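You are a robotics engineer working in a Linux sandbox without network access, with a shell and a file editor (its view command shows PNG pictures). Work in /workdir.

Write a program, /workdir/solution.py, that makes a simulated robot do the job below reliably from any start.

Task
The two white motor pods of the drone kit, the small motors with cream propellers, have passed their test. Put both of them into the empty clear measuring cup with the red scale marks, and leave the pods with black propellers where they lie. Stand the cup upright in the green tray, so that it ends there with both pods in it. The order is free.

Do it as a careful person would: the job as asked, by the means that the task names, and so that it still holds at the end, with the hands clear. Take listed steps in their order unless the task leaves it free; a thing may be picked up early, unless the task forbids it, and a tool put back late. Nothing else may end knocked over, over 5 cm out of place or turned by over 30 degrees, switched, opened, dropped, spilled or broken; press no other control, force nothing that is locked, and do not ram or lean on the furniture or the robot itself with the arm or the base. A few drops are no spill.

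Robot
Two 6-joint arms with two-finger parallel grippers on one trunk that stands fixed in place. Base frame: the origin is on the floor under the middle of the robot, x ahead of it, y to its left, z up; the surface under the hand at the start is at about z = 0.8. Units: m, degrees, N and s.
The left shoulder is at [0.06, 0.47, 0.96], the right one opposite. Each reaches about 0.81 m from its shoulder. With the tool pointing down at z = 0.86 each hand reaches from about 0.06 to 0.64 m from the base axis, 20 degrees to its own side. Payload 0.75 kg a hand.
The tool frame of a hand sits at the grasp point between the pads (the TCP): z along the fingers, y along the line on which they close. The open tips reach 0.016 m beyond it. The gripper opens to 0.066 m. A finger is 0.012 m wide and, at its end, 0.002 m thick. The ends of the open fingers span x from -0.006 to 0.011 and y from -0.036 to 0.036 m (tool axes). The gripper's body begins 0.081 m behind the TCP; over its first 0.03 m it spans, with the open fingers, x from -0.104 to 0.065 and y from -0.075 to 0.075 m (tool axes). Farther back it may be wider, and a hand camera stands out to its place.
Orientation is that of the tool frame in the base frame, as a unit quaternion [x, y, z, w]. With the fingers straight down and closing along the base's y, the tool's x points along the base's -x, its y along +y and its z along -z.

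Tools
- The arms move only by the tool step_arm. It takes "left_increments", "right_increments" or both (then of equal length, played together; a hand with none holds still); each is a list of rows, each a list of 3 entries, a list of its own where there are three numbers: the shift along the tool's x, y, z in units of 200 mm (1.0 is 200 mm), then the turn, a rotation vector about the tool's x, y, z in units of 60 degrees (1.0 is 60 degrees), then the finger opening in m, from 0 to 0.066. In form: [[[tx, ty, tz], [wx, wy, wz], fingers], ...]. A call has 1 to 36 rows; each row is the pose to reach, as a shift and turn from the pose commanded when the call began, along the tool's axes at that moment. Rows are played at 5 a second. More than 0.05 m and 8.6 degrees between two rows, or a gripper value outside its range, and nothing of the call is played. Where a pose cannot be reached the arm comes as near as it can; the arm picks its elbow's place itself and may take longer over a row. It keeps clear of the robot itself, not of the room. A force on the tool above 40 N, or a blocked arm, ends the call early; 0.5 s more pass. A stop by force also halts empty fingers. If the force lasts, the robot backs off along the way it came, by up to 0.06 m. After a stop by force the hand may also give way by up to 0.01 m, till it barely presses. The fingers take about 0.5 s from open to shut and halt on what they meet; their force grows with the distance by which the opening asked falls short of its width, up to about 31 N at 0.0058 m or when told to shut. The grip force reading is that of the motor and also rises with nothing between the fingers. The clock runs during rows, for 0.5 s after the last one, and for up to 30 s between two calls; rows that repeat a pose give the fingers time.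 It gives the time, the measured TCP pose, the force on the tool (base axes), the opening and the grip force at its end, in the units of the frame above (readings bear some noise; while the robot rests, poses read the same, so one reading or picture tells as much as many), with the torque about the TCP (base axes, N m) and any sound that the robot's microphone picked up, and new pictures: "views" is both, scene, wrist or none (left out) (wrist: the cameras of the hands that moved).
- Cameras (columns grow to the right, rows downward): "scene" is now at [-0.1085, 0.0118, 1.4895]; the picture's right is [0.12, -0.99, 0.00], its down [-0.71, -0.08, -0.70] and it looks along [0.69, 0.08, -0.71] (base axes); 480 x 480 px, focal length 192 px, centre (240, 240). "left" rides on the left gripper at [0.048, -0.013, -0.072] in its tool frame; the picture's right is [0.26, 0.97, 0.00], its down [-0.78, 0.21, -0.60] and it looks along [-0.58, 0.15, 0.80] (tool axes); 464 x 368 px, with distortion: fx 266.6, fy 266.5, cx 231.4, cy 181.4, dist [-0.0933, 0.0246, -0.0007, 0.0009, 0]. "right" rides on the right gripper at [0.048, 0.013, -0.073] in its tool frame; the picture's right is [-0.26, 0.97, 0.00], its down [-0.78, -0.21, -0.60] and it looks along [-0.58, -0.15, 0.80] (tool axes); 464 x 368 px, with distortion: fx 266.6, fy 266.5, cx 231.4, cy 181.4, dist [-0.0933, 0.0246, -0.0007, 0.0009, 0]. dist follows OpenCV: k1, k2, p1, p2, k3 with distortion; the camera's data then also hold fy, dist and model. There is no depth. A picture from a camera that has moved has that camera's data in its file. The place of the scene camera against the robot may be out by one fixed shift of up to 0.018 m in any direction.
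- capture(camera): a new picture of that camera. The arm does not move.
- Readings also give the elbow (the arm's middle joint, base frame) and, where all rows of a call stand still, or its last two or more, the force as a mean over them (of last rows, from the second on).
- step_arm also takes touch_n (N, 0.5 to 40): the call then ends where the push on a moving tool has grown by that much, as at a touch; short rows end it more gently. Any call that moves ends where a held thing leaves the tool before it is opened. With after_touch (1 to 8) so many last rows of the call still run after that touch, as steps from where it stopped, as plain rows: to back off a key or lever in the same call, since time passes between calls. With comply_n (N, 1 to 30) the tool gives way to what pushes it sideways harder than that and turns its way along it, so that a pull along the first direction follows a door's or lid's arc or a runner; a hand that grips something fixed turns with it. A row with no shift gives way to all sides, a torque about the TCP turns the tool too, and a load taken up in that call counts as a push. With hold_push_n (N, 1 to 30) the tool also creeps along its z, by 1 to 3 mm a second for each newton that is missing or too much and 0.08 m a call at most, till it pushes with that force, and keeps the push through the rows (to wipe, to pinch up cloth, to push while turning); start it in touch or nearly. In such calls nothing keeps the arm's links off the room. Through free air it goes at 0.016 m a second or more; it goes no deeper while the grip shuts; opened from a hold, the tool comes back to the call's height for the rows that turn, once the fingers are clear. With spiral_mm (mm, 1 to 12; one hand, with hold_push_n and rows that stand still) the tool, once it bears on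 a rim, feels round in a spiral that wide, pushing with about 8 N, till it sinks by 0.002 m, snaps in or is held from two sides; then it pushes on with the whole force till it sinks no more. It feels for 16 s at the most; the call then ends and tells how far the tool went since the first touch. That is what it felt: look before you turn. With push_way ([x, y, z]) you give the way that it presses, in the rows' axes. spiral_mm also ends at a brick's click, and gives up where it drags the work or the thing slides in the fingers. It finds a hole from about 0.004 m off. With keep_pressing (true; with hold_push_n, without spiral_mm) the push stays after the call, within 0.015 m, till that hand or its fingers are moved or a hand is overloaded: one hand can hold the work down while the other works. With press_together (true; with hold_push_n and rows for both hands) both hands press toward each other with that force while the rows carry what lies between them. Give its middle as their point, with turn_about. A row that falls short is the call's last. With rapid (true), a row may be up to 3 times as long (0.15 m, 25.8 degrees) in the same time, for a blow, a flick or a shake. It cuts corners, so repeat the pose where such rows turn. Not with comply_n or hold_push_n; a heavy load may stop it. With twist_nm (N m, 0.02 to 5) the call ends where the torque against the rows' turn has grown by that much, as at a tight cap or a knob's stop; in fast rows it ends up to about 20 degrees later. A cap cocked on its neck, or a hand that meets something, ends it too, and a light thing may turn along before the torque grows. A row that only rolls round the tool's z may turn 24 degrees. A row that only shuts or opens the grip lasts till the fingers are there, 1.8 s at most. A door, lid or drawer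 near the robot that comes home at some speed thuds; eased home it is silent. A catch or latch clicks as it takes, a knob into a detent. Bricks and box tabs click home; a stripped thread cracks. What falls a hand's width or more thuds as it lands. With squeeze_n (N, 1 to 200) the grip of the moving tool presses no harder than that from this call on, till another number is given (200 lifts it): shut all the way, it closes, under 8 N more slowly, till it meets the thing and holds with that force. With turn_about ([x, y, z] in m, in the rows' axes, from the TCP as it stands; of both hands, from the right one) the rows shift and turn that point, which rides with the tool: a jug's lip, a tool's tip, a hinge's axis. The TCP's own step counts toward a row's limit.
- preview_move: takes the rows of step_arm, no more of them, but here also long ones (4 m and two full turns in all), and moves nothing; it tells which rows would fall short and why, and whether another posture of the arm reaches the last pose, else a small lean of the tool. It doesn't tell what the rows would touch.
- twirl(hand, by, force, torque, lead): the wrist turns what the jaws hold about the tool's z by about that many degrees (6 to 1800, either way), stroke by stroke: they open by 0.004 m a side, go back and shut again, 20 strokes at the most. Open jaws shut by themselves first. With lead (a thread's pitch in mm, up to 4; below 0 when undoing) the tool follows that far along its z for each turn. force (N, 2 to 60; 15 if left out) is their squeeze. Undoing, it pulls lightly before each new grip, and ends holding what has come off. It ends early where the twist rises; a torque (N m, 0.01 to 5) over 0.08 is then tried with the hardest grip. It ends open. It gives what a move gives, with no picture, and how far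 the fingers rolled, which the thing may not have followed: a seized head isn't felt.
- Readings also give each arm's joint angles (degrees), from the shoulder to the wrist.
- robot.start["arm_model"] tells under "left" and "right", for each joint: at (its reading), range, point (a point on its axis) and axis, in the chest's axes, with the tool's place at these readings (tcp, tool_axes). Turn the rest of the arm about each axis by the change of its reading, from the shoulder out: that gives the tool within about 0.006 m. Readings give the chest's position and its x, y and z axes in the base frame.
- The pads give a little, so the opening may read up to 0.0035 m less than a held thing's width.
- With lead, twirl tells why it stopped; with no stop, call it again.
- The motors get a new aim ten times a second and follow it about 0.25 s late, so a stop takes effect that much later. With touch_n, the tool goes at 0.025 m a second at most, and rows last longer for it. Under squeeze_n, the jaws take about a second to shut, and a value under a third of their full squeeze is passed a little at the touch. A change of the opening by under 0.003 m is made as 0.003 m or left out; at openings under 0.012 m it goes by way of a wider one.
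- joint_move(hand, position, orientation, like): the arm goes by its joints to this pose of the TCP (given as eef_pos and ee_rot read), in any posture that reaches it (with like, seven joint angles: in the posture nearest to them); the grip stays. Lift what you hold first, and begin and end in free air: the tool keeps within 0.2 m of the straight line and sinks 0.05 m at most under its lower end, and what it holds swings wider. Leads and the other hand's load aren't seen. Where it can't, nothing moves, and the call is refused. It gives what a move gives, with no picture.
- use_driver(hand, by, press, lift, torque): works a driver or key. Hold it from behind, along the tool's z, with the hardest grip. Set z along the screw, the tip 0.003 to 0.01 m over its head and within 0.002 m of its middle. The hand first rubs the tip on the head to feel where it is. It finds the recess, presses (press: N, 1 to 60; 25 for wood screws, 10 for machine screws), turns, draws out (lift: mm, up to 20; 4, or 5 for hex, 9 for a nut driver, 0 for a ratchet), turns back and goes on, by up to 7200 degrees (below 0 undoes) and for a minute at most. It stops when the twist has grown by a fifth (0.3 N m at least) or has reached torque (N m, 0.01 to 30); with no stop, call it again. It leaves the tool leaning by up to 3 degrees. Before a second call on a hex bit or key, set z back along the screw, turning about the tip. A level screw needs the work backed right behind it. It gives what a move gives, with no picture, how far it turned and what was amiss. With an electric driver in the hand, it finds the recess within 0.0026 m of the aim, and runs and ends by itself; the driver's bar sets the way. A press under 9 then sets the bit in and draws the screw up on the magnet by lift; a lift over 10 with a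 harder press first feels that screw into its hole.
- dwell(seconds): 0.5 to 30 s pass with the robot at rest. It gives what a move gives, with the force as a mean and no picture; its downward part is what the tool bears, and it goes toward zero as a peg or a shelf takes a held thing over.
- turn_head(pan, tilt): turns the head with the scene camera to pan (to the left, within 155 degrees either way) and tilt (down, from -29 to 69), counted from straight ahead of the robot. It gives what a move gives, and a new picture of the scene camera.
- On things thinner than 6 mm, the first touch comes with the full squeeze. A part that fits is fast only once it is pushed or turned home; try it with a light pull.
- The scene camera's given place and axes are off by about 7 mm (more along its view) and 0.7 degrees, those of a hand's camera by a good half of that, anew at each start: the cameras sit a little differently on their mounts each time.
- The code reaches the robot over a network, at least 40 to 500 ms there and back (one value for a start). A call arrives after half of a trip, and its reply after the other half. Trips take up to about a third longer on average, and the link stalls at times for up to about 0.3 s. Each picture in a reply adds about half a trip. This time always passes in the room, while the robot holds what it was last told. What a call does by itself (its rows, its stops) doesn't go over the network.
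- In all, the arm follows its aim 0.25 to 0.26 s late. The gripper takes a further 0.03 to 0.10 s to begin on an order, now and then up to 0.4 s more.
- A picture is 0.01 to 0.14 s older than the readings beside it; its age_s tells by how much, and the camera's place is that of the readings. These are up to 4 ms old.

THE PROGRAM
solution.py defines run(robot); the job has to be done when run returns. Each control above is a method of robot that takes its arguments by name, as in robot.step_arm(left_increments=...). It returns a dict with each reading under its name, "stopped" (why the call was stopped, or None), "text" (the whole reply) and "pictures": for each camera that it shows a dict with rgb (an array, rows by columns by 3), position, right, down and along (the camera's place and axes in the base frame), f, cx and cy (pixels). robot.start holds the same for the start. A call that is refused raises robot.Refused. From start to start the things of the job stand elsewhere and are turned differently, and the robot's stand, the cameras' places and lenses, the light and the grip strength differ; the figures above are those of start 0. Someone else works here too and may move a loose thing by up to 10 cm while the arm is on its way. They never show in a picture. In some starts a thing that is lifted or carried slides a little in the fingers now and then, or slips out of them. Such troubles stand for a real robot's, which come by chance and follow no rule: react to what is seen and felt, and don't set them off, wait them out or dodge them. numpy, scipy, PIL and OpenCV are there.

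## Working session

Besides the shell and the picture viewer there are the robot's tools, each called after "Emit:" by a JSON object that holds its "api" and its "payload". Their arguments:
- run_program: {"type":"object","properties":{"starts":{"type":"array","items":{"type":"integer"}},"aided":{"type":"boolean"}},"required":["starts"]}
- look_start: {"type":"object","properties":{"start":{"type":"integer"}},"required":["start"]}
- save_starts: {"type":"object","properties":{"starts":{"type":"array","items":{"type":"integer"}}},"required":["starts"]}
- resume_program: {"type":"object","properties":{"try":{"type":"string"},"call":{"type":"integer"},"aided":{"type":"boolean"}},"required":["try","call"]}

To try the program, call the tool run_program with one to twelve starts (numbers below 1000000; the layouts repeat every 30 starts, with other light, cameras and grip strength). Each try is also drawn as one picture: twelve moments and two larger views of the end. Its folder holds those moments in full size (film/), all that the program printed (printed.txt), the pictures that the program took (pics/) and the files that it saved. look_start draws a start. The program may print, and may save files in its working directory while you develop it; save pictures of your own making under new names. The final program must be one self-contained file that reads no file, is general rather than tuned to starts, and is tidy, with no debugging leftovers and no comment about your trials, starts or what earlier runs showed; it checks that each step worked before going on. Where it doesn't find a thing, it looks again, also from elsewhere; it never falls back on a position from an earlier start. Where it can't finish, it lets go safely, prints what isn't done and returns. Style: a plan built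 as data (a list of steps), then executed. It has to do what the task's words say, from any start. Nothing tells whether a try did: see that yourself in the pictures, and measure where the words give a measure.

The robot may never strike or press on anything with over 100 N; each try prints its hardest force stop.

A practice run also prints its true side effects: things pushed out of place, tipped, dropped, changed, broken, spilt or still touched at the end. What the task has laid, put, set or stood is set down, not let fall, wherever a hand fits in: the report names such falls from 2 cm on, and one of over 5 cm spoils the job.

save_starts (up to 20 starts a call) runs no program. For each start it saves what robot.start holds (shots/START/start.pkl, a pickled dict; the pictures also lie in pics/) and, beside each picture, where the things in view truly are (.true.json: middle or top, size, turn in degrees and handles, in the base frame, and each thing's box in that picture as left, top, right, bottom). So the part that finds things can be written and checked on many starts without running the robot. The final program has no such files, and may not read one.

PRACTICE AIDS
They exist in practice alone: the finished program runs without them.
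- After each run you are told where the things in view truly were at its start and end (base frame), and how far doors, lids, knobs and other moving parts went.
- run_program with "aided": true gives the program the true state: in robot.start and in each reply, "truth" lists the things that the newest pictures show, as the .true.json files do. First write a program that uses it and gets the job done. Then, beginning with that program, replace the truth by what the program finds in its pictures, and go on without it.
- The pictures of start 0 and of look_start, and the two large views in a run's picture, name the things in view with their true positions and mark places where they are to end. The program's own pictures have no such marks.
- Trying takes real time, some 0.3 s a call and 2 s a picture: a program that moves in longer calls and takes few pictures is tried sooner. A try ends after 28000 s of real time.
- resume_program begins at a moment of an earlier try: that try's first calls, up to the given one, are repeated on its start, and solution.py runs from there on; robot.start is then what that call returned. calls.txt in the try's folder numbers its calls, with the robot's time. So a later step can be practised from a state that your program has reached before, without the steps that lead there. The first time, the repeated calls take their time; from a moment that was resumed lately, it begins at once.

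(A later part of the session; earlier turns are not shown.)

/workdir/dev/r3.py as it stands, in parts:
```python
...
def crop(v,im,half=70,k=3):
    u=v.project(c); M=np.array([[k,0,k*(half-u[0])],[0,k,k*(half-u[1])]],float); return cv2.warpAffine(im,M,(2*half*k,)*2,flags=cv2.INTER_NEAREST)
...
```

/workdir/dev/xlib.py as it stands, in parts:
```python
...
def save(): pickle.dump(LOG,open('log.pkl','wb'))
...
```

Emit:
{"api": "run_program", "payload": {"starts": [662,663,666,671,673,676]}}

```text
start 662: the program ran to its end; ended at 438 s after 180 calls; force stops 0; side effects: none; picture: runs/060_start662/film.png
truly, at the start (base frame, m): white clockwise motor pod middle [0.654, 0.069, 0.82], turned 2.0 degrees; measuring cup middle [0.402, 0.049, 0.84], turned 82.0 degrees; white clockwise motor pod middle [0.578, 0.002, 0.816], turned -63.0 degrees; green pass tray top [0.261, -0.111, 0.803], turned 73.0 degrees; pass tray middle [0.261, -0.111, 0.811], turned 73.0 degrees; micro plug middle [0.478, 0.006, 0.802], turned -93.0 degrees; arm card middle [0.497, 0.134, 0.804], turned 177.0 degrees; zip bag middle [0.508, 0.018, 0.803], its own corners [[0.462, 0.05, 0.804], [0.458, -0.008, 0.805], [0.552, -0.014, 0.802], [0.556, 0.044, 0.805]], 100% lying open; charging lead middle [0.507, 0.02, 0.801]; arm card middle [0.532, -0.124, 0.801], turned -88.0 degrees; USB plug middle [0.518, 0.024, 0.803], turned -124.0 degrees; guide cover middle [0.56, 0.141, 0.803], turned to -0.0 degrees (shut 0.0, open 178.0); hub power key middle [0.523, 0.323, 0.806], slid to -0.0 (shut 0.0, open 0.002); build guide middle [0.56, 0.141, 0.802], turned -86.0 degrees; parts list middle [0.565, 0.139, 0.8], its own corners [[0.487, 0.188, 0.8], [0.494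, 0.08, 0.8], [0.644, 0.091, 0.8], [0.636, 0.198, 0.8]], 100% lying open; arm card middle [0.591, 0.131, 0.806], turned 180.0 degrees
truly, at the end (base frame, m): white clockwise motor pod middle [0.259, -0.112, 0.876], turned 167.0 degrees; measuring cup middle [0.263, -0.112, 0.844], turned 84.0 degrees; white clockwise motor pod middle [0.269, -0.112, 0.865], turned -102.0 degrees; green pass tray top [0.261, -0.111, 0.803], turned 73.0 degrees; flight hub middle [0.55, 0.35, 0.809], turned -90.0 degrees; charger mode slider middle [0.602, -0.466, 0.838], slid to 0.0 (shut 0.0, open 0.032); flight cell middle [0.518, -0.446, 0.804], turned -7.0 degrees; throttle dial middle [0.6, -0.32, 0.852], turned to 0.0 degrees (shut 0.0, open 120.0); guide cover middle [0.56, 0.141, 0.803], turned to -0.0 degrees (shut 0.0, open 178.0); flight cell middle [0.51, -0.502, 0.804], turned 6.0 degrees; arm card middle [0.597, 0.142, 0.804], turned -180.0 degrees; mixing pot middle [0.7, 0.2, 0.82], turned -90.0 degrees; arm card middle [0.591, 0.131, 0.806], turned 180.0 degrees; arm card middle [0.497, 0.134, 0.804], turned 177.0 degrees; charger start key middle [0.603, -0.536, 0.833], slid to -0.0 (shut 0.0, open 0.002); flight cell middle [0.518, -0.558, 0.804], turned 19.0 degrees
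truly, parts that move: guide cover turns from 0 (shut) to 178 (open) degrees: -0 at the start, -0 to -0 on the way, -0 at the end; hub power key slides from 0 (shut) to 2 (open) mm: -0 at the start, -0 to -0 on the way, -0 at the end; throttle dial turns from 0 (shut) to 120 (open) degrees: 0 at the start, 0 to 0 on the way, 0 at the end; charger start key slides from 0 (shut) to 2 (open) mm: -0 at the start, -0 to -0 on the way, -0 at the end; thrust stand switch turns from 0 (shut) to 24 (open) degrees: 0 at the start, 0 to 0 on the way, 0 at the end; pair key slides from 0 (shut) to 2 (open) mm: -0 at the start, -0 to -0 on the way, -0 at the end; charger mode slider slides from 0 (shut) to 32 (open) mm: 0 at the start, 0 to 0 on the way, 0 at the end; propeller turns from 0 (shut) to 360 (open) degrees: 0 at the start, -0.3 to 3.7 on the way, 0 at the end
Both white pods are in the cup, and the cup stands in the tray.

start 663: the program ran to its end; ended at 492 s after 197 calls; force stops 0; side effects: none; picture: runs/060_start663/film.png
truly, at the start (base frame, m): white clockwise motor pod middle [0.654, 0.169, 0.82], turned 2.0 degrees; measuring cup middle [0.241, 0.231, 0.84], turned 80.0 degrees; white clockwise motor pod middle [0.578, 0.102, 0.816], turned -63.0 degrees; green pass tray top [0.403, -0.12, 0.803], turned 46.0 degrees; pass tray middle [0.403, -0.12, 0.811], turned 46.0 degrees; arm card middle [0.497, 0.234, 0.804], turned 177.0 degrees; hub power key middle [0.523, 0.423, 0.806], slid to -0.0 (shut 0.0, open 0.002); micro plug middle [0.478, 0.106, 0.802], turned -93.0 degrees; arm card middle [0.532, -0.025, 0.801], turned -88.0 degrees; guide cover middle [0.56, 0.24, 0.803], turned to -0.0 degrees (shut 0.0, open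 178.0); build guide middle [0.56, 0.24, 0.802], turned -86.0 degrees; parts list middle [0.565, 0.239, 0.8], its own corners [[0.487, 0.287, 0.8], [0.494, 0.18, 0.8], [0.644, 0.19, 0.8], [0.636, 0.298, 0.8]], 100% lying open; zip bag middle [0.508, 0.118, 0.803], its own corners [[0.462, 0.15, 0.804], [0.458, 0.092, 0.805], [0.552, 0.086, 0.802], [0.556, 0.144, 0.805]], 100% lying open; flight hub middle [0.55, 0.45, 0.809], turned -90.0 degrees; charging lead middle [0.507, 0.12, 0.801]; arm card middle [0.591, 0.231, 0.806], turned 180.0 degrees
truly, at the end (base frame, m): white clockwise motor pod middle [0.401, -0.126, 0.876], turned -153.0 degrees; measuring cup middle [0.401, -0.124, 0.844], turned 83.0 degrees; white clockwise motor pod middle [0.398, -0.125, 0.866], turned -114.0 degrees; green pass tray top [0.403, -0.12, 0.803], turned 46.0 degrees; guide cover middle [0.56, 0.24, 0.803], turned to -0.0 degrees (shut 0.0, open 178.0); arm card middle [0.591, 0.231, 0.806], turned 180.0 degrees; arm card middle [0.497, 0.234, 0.804], turned 177.0 degrees; charger start key middle [0.603, -0.436, 0.833], slid to -0.0 (shut 0.0, open 0.002); charger mode slider middle [0.602, -0.366, 0.838], slid to 0.0 (shut 0.0, open 0.032); black anticlockwise motor pod middle [0.589, 0.166, 0.821], turned 87.0 degrees; flight cell middle [0.518, -0.458, 0.804], turned 19.0 degrees; flight cell middle [0.51, -0.402, 0.804], turned 6.0 degrees; mixing pot middle [0.7, 0.3, 0.82], turned -90.0 degrees; cell charger middle [0.64, -0.4, 0.817], turned -90.0 degrees; flight cell middle [0.518, -0.346, 0.804], turned -7.0 degrees; flight hub middle [0.55, 0.45, 0.809], turned -90.0 degrees
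truly, parts that move: hub power key slides from 0 (shut) to 2 (open) mm: -0 at the start, -0 to -0 on the way, -0 at the end; guide cover turns from 0 (shut) to 178 (open) degrees: -0 at the start, -0 to -0 on the way, -0 at the end; throttle dial turns from 0 (shut) to 120 (open) degrees: 0 at the start, 0 to 0 on the way, 0 at the end; propeller turns from 0 (shut) to 360 (open) degrees: 1.3 at the start, 0 to 5.2 on the way, 0 at the end; charger mode slider slides from 0 (shut) to 32 (open) mm: 0 at the start, 0 to 0 on the way, 0 at the end; propeller turns from 0 (shut) to 360 (open) degrees: 0 at the start, 0 to 0 on the way, 0 at the end; propeller turns from 0 (shut) to 360 (open) degrees: 1.3 at the start, 1.3 to 1.3 on the way, 1.3 at the end; bench scale tare button slides from 0 (shut) to 2 (open) mm: -0 at the start, -0 to -0 on the way, -0 at the end
Both white pods are in the cup, and the cup stands in the tray.

start 666: the program ran to its end; ended at 489 s after 195 calls; force stops 0; side effects: none; picture: runs/060_start666/film.png
truly, at the start (base frame, m): white clockwise motor pod middle [0.704, 0.169, 0.82], turned 2.0 degrees; measuring cup middle [0.288, 0.18, 0.84], turned -28.0 degrees; white clockwise motor pod middle [0.628, 0.102, 0.816], turned -63.0 degrees; green pass tray top [0.359, 0.022, 0.803], turned -41.0 degrees; pass tray middle [0.359, 0.022, 0.811], turned -41.0 degrees; hub power key middle [0.573, 0.423, 0.806], slid to -0.0 (shut 0.0, open 0.002); flight hub middle [0.6, 0.45, 0.809], turned -90.0 degrees; arm card middle [0.547, 0.234, 0.804], turned 177.0 degrees; arm card middle [0.582, -0.025, 0.801], turned -88.0 degrees; zip bag middle [0.558, 0.118, 0.803], its own corners [[0.512, 0.15,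 0.804], [0.508, 0.092, 0.805], [0.602, 0.086, 0.802], [0.606, 0.144, 0.805]], 100% lying open; charging lead middle [0.557, 0.12, 0.801]; guide cover middle [0.61, 0.24, 0.803], turned to -0.0 degrees (shut 0.0, open 178.0); build guide middle [0.61, 0.24, 0.802], turned -86.0 degrees; USB plug middle [0.568, 0.124, 0.803], turned -124.0 degrees; arm card middle [0.641, 0.231, 0.806], turned 180.0 degrees; arm card middle [0.647, 0.242, 0.804], turned -180.0 degrees
truly, at the end (base frame, m): white clockwise motor pod middle [0.353, 0.017, 0.878], turned -171.0 degrees; measuring cup middle [0.36, 0.019, 0.844], turned -29.0 degrees; white clockwise motor pod middle [0.366, 0.017, 0.864], turned -104.0 degrees; green pass tray top [0.359, 0.022, 0.803], turned -41.0 degrees; arm card middle [0.547, 0.234, 0.804], turned 177.0 degrees; guide cover middle [0.61, 0.24, 0.803], turned to -0.0 degrees (shut 0.0, open 178.0); charger start key middle [0.653, -0.436, 0.833], slid to -0.0 (shut 0.0, open 0.002); charger mode slider middle [0.652, -0.366, 0.838], slid to 0.0 (shut 0.0, open 0.032); arm card middle [0.641, 0.231, 0.806], turned 180.0 degrees; flight cell middle [0.568, -0.458, 0.804], turned 19.0 degrees; flight cell middle [0.56, -0.402, 0.804], turned 6.0 degrees; flight cell middle [0.56, -0.514, 0.804], turned 32.0 degrees; cell charger middle [0.69, -0.4, 0.817], turned -90.0 degrees; flight hub middle [0.6, 0.45, 0.809], turned -90.0 degrees; zip bag middle [0.558, 0.118, 0.803], its own corners [[0.512, 0.15, 0.804], [0.508, 0.092, 0.805], [0.602, 0.086, 0.804], [0.606, 0.144, 0.805]], 100% lying open; mixing pot middle [0.75, 0.3, 0.82], turned -90.0 degrees
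truly, parts that move: hub power key slides from 0 (shut) to 2 (open) mm: -0 at the start, -0 to -0 on the way, -0 at the end; guide cover turns from 0 (shut) to 178 (open) degrees: -0 at the start, -0 to -0 on the way, -0 at the end; throttle dial turns from 0 (shut) to 120 (open) degrees: 0 at the start, 0 to 0 on the way, 0 at the end; propeller turns from 0 (shut) to 360 (open) degrees: 0 at the start, -11.8 to 3.1 on the way, 0.2 at the end; charger mode slider slides from 0 (shut) to 32 (open) mm: 0 at the start, 0 to 0 on the way, 0 at the end; propeller turns from 0 (shut) to 360 (open) degrees: 0 at the start, 0 to 0 on the way, 0 at the end; propeller turns from 0 (shut) to 360 (open) degrees: 1.3 at the start, 1.3 to 1.3 on the way, 1.3 at the end; charger start key slides from 0 (shut) to 2 (open) mm: -0 at the start, -0 to -0 on the way, -0 at the end
Both white pods are in the cup, and the cup stands in the tray.

start 671: the program ran to its end; ended at 604 s after 229 calls; force stops 5, the hardest at 40 N; side effects: none; picture: runs/060_start671/film.png
truly, at the start (base frame, m): white clockwise motor pod middle [0.654, 0.069, 0.82], turned 2.0 degrees; measuring cup middle [0.227, 0.045, 0.84], turned 178.0 degrees; white clockwise motor pod middle [0.578, 0.002, 0.816], turned -63.0 degrees; green pass tray top [0.388, -0.19, 0.803], turned -97.0 degrees; pass tray middle [0.388, -0.19, 0.811], turned -97.0 degrees; arm card middle [0.497, 0.134, 0.804], turned 177.0 degrees; micro plug middle [0.478, 0.006, 0.802], turned -93.0 degrees; zip bag middle [0.508, 0.018, 0.803], its own corners [[0.462, 0.05, 0.804], [0.458, -0.008, 0.805], [0.552, -0.014, 0.802], [0.556, 0.044, 0.805]], 100% lying open; charging lead middle [0.507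, 0.02, 0.801]; USB plug middle [0.518, 0.024, 0.803], turned -124.0 degrees; guide cover middle [0.56, 0.14, 0.803], turned to -0.0 degrees (shut 0.0, open 178.0); build guide middle [0.56, 0.14, 0.802], turned -86.0 degrees; arm card middle [0.532, -0.125, 0.801], turned -88.0 degrees; arm card middle [0.591, 0.131, 0.806], turned 180.0 degrees; black anticlockwise motor pod middle [0.589, 0.066, 0.821], turned 87.0 degrees; arm card middle [0.597, 0.142, 0.804], turned -180.0 degrees
truly, at the end (base frame, m): white clockwise motor pod middle [0.389, -0.187, 0.874], turned -152.0 degrees; measuring cup middle [0.388, -0.188, 0.844], turned 173.0 degrees; white clockwise motor pod middle [0.383, -0.185, 0.865], turned -109.0 degrees; green pass tray top [0.388, -0.19, 0.803], turned -97.0 degrees; flight hub middle [0.55, 0.35, 0.809], turned -90.0 degrees; charger mode slider middle [0.602, -0.466, 0.838], slid to 0.0 (shut 0.0, open 0.032); flight cell middle [0.518, -0.446, 0.804], turned -7.0 degrees; throttle dial middle [0.6, -0.32, 0.852], turned to 0.0 degrees (shut 0.0, open 120.0); flight cell middle [0.51, -0.502, 0.804], turned 6.0 degrees; guide cover middle [0.56, 0.14, 0.803], turned to -0.0 degrees (shut 0.0, open 178.0); build guide middle [0.56, 0.14, 0.802], turned -87.0 degrees; charger start key middle [0.603, -0.536, 0.833], slid to -0.0 (shut 0.0, open 0.002); mixing pot middle [0.7, 0.2, 0.82], turned -90.0 degrees; arm card middle [0.591, 0.131, 0.806], turned 180.0 degrees; arm card middle [0.497, 0.134, 0.804], turned 177.0 degrees; flight cell middle [0.518, -0.558, 0.804], turned 19.0 degrees
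truly, parts that move: guide cover turns from 0 (shut) to 178 (open) degrees: -0 at the start, -0 to -0 on the way, -0 at the end; throttle dial turns from 0 (shut) to 120 (open) degrees: 0 at the start, 0 to 0 on the way, 0 at the end; charger start key slides from 0 (shut) to 2 (open) mm: -0 at the start, -0 to -0 on the way, -0 at the end; thrust stand switch turns from 0 (shut) to 24 (open) degrees: 0 at the start, 0 to 0 on the way, 0 at the end; propeller turns from 0 (shut) to 360 (open) degrees: 1.3 at the start, 0 to 7.2 on the way, 0.1 at the end; test key slides from 0 (shut) to 2 (open) mm: -0 at the start, -0 to -0 on the way, -0 at the end; charger mode slider slides from 0 (shut) to 32 (open) mm: 0 at the start, 0 to 0 on the way, 0 at the end; hub power key slides from 0 (shut) to 2 (open) mm: -0 at the start, -0 to -0 on the way, -0 at the end
Trying to find the cup and see what is in it: the cup has been moved.
Both white pods are in the cup, and the cup stands in the tray.

start 673: the program ran to its end; ended at 447 s after 184 calls; force stops 0; side effects: none; picture: runs/060_start673/film.png
truly, at the start (base frame, m): white clockwise motor pod middle [0.654, 0.119, 0.82], turned 2.0 degrees; measuring cup middle [0.232, 0.078, 0.84], turned 0.0 degrees; white clockwise motor pod middle [0.578, 0.052, 0.816], turned -63.0 degrees; green pass tray top [0.425, -0.144, 0.803], turned 121.0 degrees; pass tray middle [0.425, -0.144, 0.811], turned 121.0 degrees; arm card middle [0.497, 0.184, 0.804], turned 177.0 degrees; arm card middle [0.532, -0.075, 0.801], turned -88.0 degrees; zip bag middle [0.508, 0.068, 0.803], its own corners [[0.462, 0.1, 0.804], [0.458, 0.042, 0.805], [0.552, 0.036, 0.802], [0.556, 0.094, 0.805]],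 100% lying open; charging lead middle [0.507, 0.07, 0.801]; USB plug middle [0.518, 0.074, 0.803], turned -124.0 degrees; guide cover middle [0.56, 0.19, 0.803], turned to -0.0 degrees (shut 0.0, open 178.0); build guide middle [0.56, 0.19, 0.802], turned -86.0 degrees; propeller middle [0.586, 0.073, 0.821], turned to 0.0 degrees (shut 0.0, open 360.0); black anticlockwise motor pod middle [0.589, 0.116, 0.821], turned 87.0 degrees; arm card middle [0.591, 0.181, 0.806], turned 180.0 degrees; arm card middle [0.597, 0.192, 0.804], turned -180.0 degrees
truly, at the end (base frame, m): white clockwise motor pod middle [0.435, -0.137, 0.873], turned 175.0 degrees; measuring cup middle [0.428, -0.146, 0.844], turned 0.0 degrees; white clockwise motor pod middle [0.424, -0.143, 0.865], turned -102.0 degrees; green pass tray top [0.425, -0.144, 0.803], turned 121.0 degrees; charger mode slider middle [0.602, -0.416, 0.838], slid to 0.0 (shut 0.0, open 0.032); guide cover middle [0.56, 0.19, 0.803], turned to -0.0 degrees (shut 0.0, open 178.0); flight hub middle [0.55, 0.4, 0.809], turned -90.0 degrees; arm card middle [0.597, 0.192, 0.804], turned -180.0 degrees; arm card middle [0.591, 0.181, 0.806], turned 180.0 degrees; charger start key middle [0.603, -0.486, 0.833], slid to -0.0 (shut 0.0, open 0.002); arm card middle [0.497, 0.184, 0.804], turned 177.0 degrees; flight cell middle [0.51, -0.452, 0.804], turned 6.0 degrees; flight cell middle [0.518, -0.396, 0.804], turned -7.0 degrees; mixing pot middle [0.7, 0.25, 0.82], turned -90.0 degrees; flight cell middle [0.518, -0.508, 0.804], turned 19.0 degrees; cell charger middle [0.64, -0.45, 0.817], turned -90.0 degrees
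truly, parts that move: guide cover turns from 0 (shut) to 178 (open) degrees: -0 at the start, -0 to -0 on the way, -0 at the end; propeller turns from 0 (shut) to 360 (open) degrees: 0 at the start, 0 to 6.5 on the way, 0.2 at the end; charger start key slides from 0 (shut) to 2 (open) mm: -0 at the start, -0 to -0 on the way, -0 at the end; throttle dial turns from 0 (shut) to 120 (open) degrees: 0 at the start, 0 to 0 on the way, 0 at the end; charger mode slider slides from 0 (shut) to 32 (open) mm: 0 at the start, 0 to 0 on the way, 0 at the end; hub power key slides from 0 (shut) to 2 (open) mm: -0 at the start, -0 to -0 on the way, -0 at the end; propeller turns from 0 (shut) to 360 (open) degrees: 0 at the start, 0 to 0.8 on the way, 0.8 at the end; propeller turns from 0 (shut) to 360 (open) degrees: 1.3 at the start, 1.3 to 1.3 on the way, 1.3 at the end
Trying to put it into the cup: the pod has slid in the fingers.
Both white pods are in the cup, and the cup stands in the tray.

start 676: the program ran to its end; ended at 488 s after 201 calls; force stops 0; side effects: none; picture: runs/060_start676/film.png
truly, at the start (base frame, m): white clockwise motor pod middle [0.704, 0.119, 0.82], turned 2.0 degrees; measuring cup middle [0.307, -0.01, 0.84], turned 87.0 degrees; white clockwise motor pod middle [0.628, 0.052, 0.816], turned -63.0 degrees; green pass tray top [0.463, -0.077, 0.803], turned -174.0 degrees; pass tray middle [0.463, -0.077, 0.811], turned -174.0 degrees; micro plug middle [0.528, 0.056, 0.802], turned -93.0 degrees; arm card middle [0.547, 0.184, 0.804], turned 177.0 degrees; zip bag middle [0.558, 0.068, 0.803], its own corners [[0.512, 0.1, 0.804], [0.508, 0.042, 0.805], [0.602, 0.036, 0.802], [0.606, 0.094, 0.805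]], 100% lying open; charging lead middle [0.557, 0.07, 0.801]; USB plug middle [0.568, 0.074, 0.803], turned -124.0 degrees; arm card middle [0.582, -0.075, 0.801], turned -88.0 degrees; guide cover middle [0.61, 0.19, 0.803], turned to -0.0 degrees (shut 0.0, open 178.0); build guide middle [0.61, 0.19, 0.802], turned -86.0 degrees; propeller middle [0.636, 0.073, 0.821], turned to 0.0 degrees (shut 0.0, open 360.0); black anticlockwise motor pod middle [0.639, 0.116, 0.821], turned 87.0 degrees
truly, at the end (base frame, m): white clockwise motor pod middle [0.464, -0.079, 0.874], turned -134.0 degrees; measuring cup middle [0.464, -0.079, 0.844], turned 87.0 degrees; white clockwise motor pod middle [0.456, -0.078, 0.865], turned -95.0 degrees; green pass tray top [0.463, -0.077, 0.803], turned -174.0 degrees; arm card middle [0.547, 0.184, 0.804], turned 177.0 degrees; guide cover middle [0.61, 0.19, 0.803], turned to -0.0 degrees (shut 0.0, open 178.0); build guide middle [0.61, 0.19, 0.802], turned -87.0 degrees; flight hub middle [0.6, 0.4, 0.809], turned -90.0 degrees; arm card middle [0.641, 0.181, 0.806], turned 180.0 degrees; mixing pot middle [0.75, 0.25, 0.82], turned -90.0 degrees; flight cell middle [0.56, -0.452, 0.804], turned 6.0 degrees; flight cell middle [0.568, -0.396, 0.804], turned -7.0 degrees; charger mode slider middle [0.652, -0.416, 0.838], slid to 0.0 (shut 0.0, open 0.032); flight cell middle [0.568, -0.508, 0.804], turned 19.0 degrees; flight cell middle [0.56, -0.564, 0.804], turned 32.0 degrees; black anticlockwise motor pod middle [0.692, 0.074, 0.818], turned 178.0 degrees
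truly, parts that move: guide cover turns from 0 (shut) to 178 (open) degrees: -0 at the start, -0 to -0 on the way, -0 at the end; propeller turns from 0 (shut) to 360 (open) degrees: 0 at the start, 0 to 15 on the way, 0 at the end; charger mode slider slides from 0 (shut) to 32 (open) mm: 0 at the start, 0 to 0 on the way, 0 at the end; throttle dial turns from 0 (shut) to 120 (open) degrees: 0 at the start, 0 to 0 on the way, 0 at the end; propeller turns from 0 (shut) to 360 (open) degrees: 1.3 at the start, 1.3 to 1.3 on the way, 1.3 at the end; propeller turns from 0 (shut) to 360 (open) degrees: 0 at the start, 0 to 0.2 on the way, 0.2 at the end; hub power key slides from 0 (shut) to 2 (open) mm: -0 at the start, -0 to -0 on the way, -0 at the end; thrust stand switch turns from 0 (shut) to 24 (open) degrees: 0 at the start, 0 to 0 on the way, 0 at the end
Both white pods are in the cup, and the cup stands in the tray.
```

```bash
cd /workdir; grep -v -E "^[0-9]+ [0-9.]+ s (step_arm|capture)$" runs/060_start671/calls.txt | head -20; ls runs/060_start671/film; python - <<'E'
import glob
from PIL import Image, ImageDraw
rs=sorted(glob.glob('/workdir/runs/05[89]_start*')+glob.glob('/workdir/runs/060_start*'))
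W,H=232,184
im=Image.new('RGB',(6*W,3*H))
for n,r in enumerate(rs):
    f=sorted(f for f in glob.glob(r+'/pics/*.png') if 'scene' not in f)[-1]
    im.paste(Image.open(f).convert('RGB').crop((116,50,348,234)),(n%6*W,n//6*H)); ImageDraw.Draw(im).text((n%6*W+4,n//6*H+4),r[-3:],fill=(255,255,0))
im.save('/tmp/a.png')
E
md5sum solution.py /tmp/final_v11.py runs/060_start671/solution.py
```

```text
1 0.9 s joint_move
3 5.5 s joint_move
156 417.9 s joint_move
199 524.4 s joint_move
00_0s.png
01_24s.png
02_54s.png
03_85s.png
04_119s.png
05_163s.png
06_194s.png
07_252s.png
08_326s.png
09_407s.png
10_508s.png
11_604s.png
f80812d03e1acf5d2b5653c459f779f9  solution.py
f80812d03e1acf5d2b5653c459f779f9  /tmp/final_v11.py
f80812d03e1acf5d2b5653c459f779f9  runs/060_start671/solution.py
```

View /tmp/a.png

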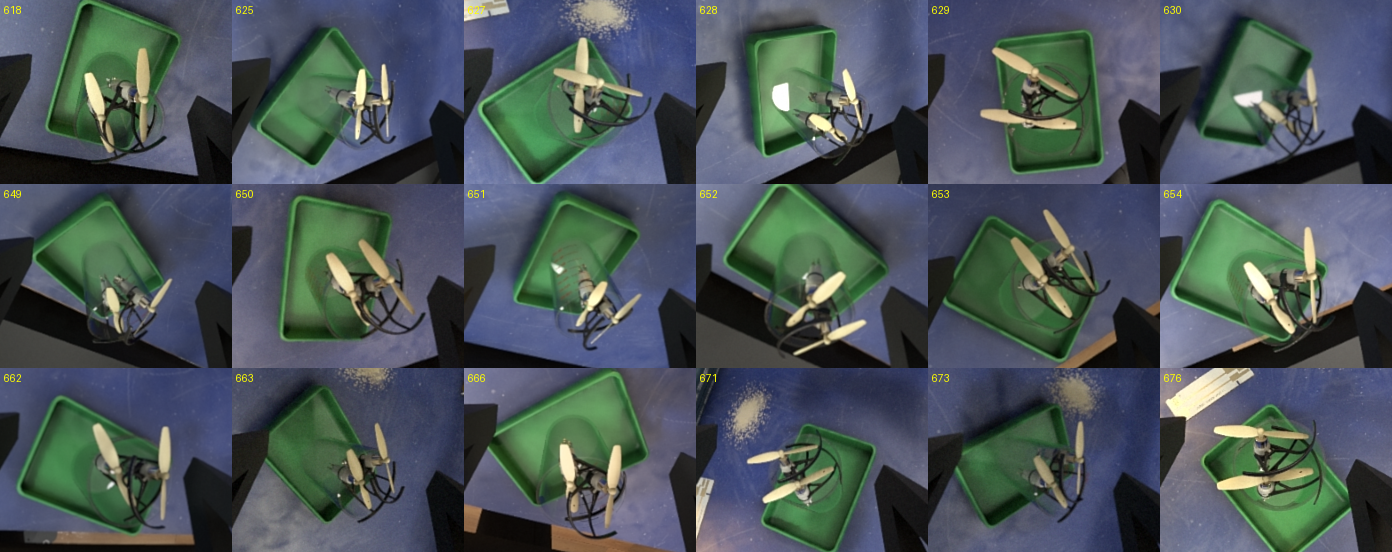

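View /workdir/runs/060_start671/film.png

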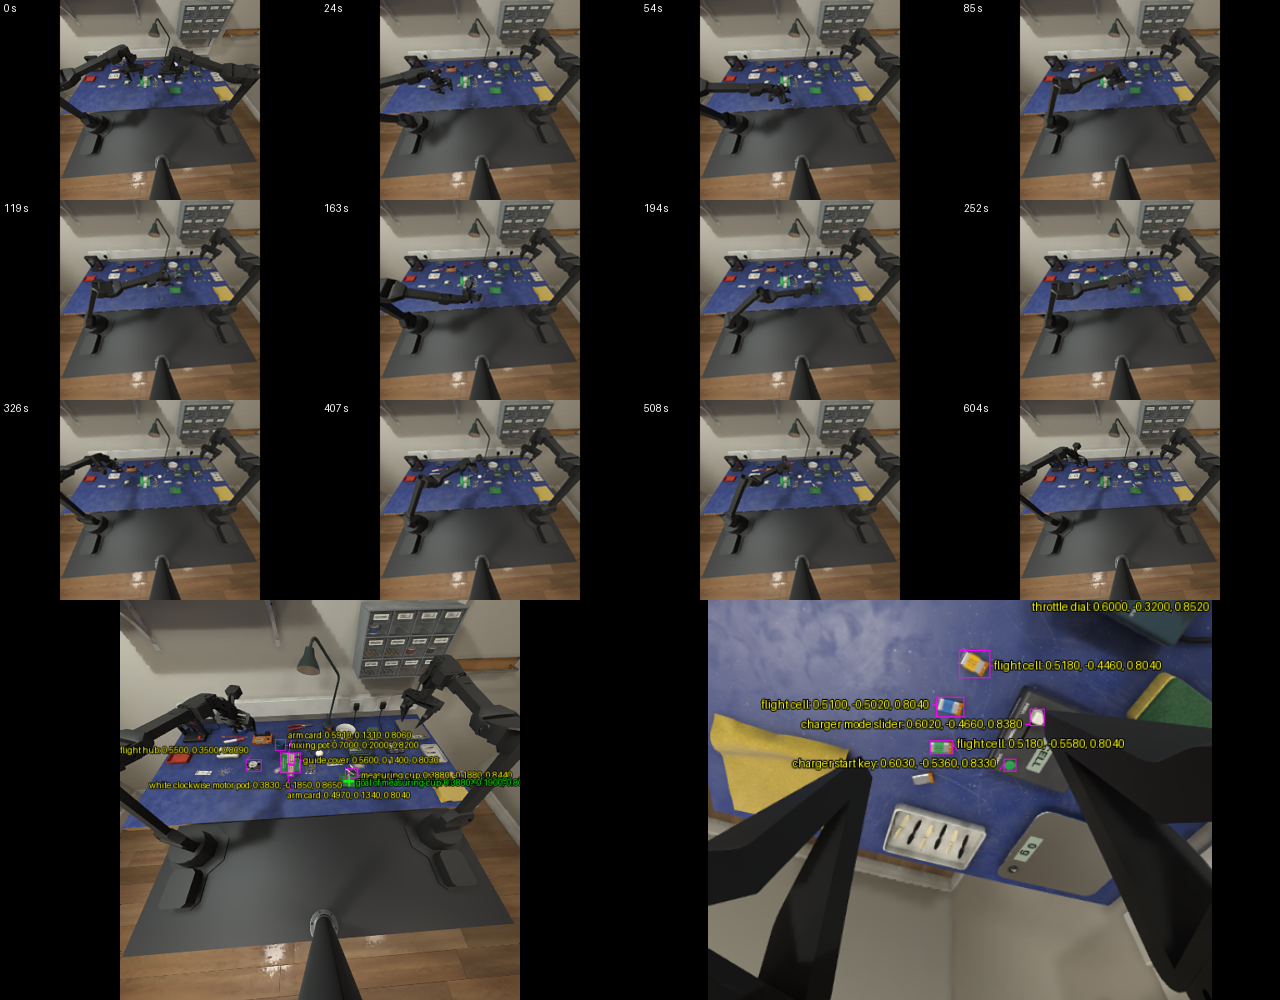

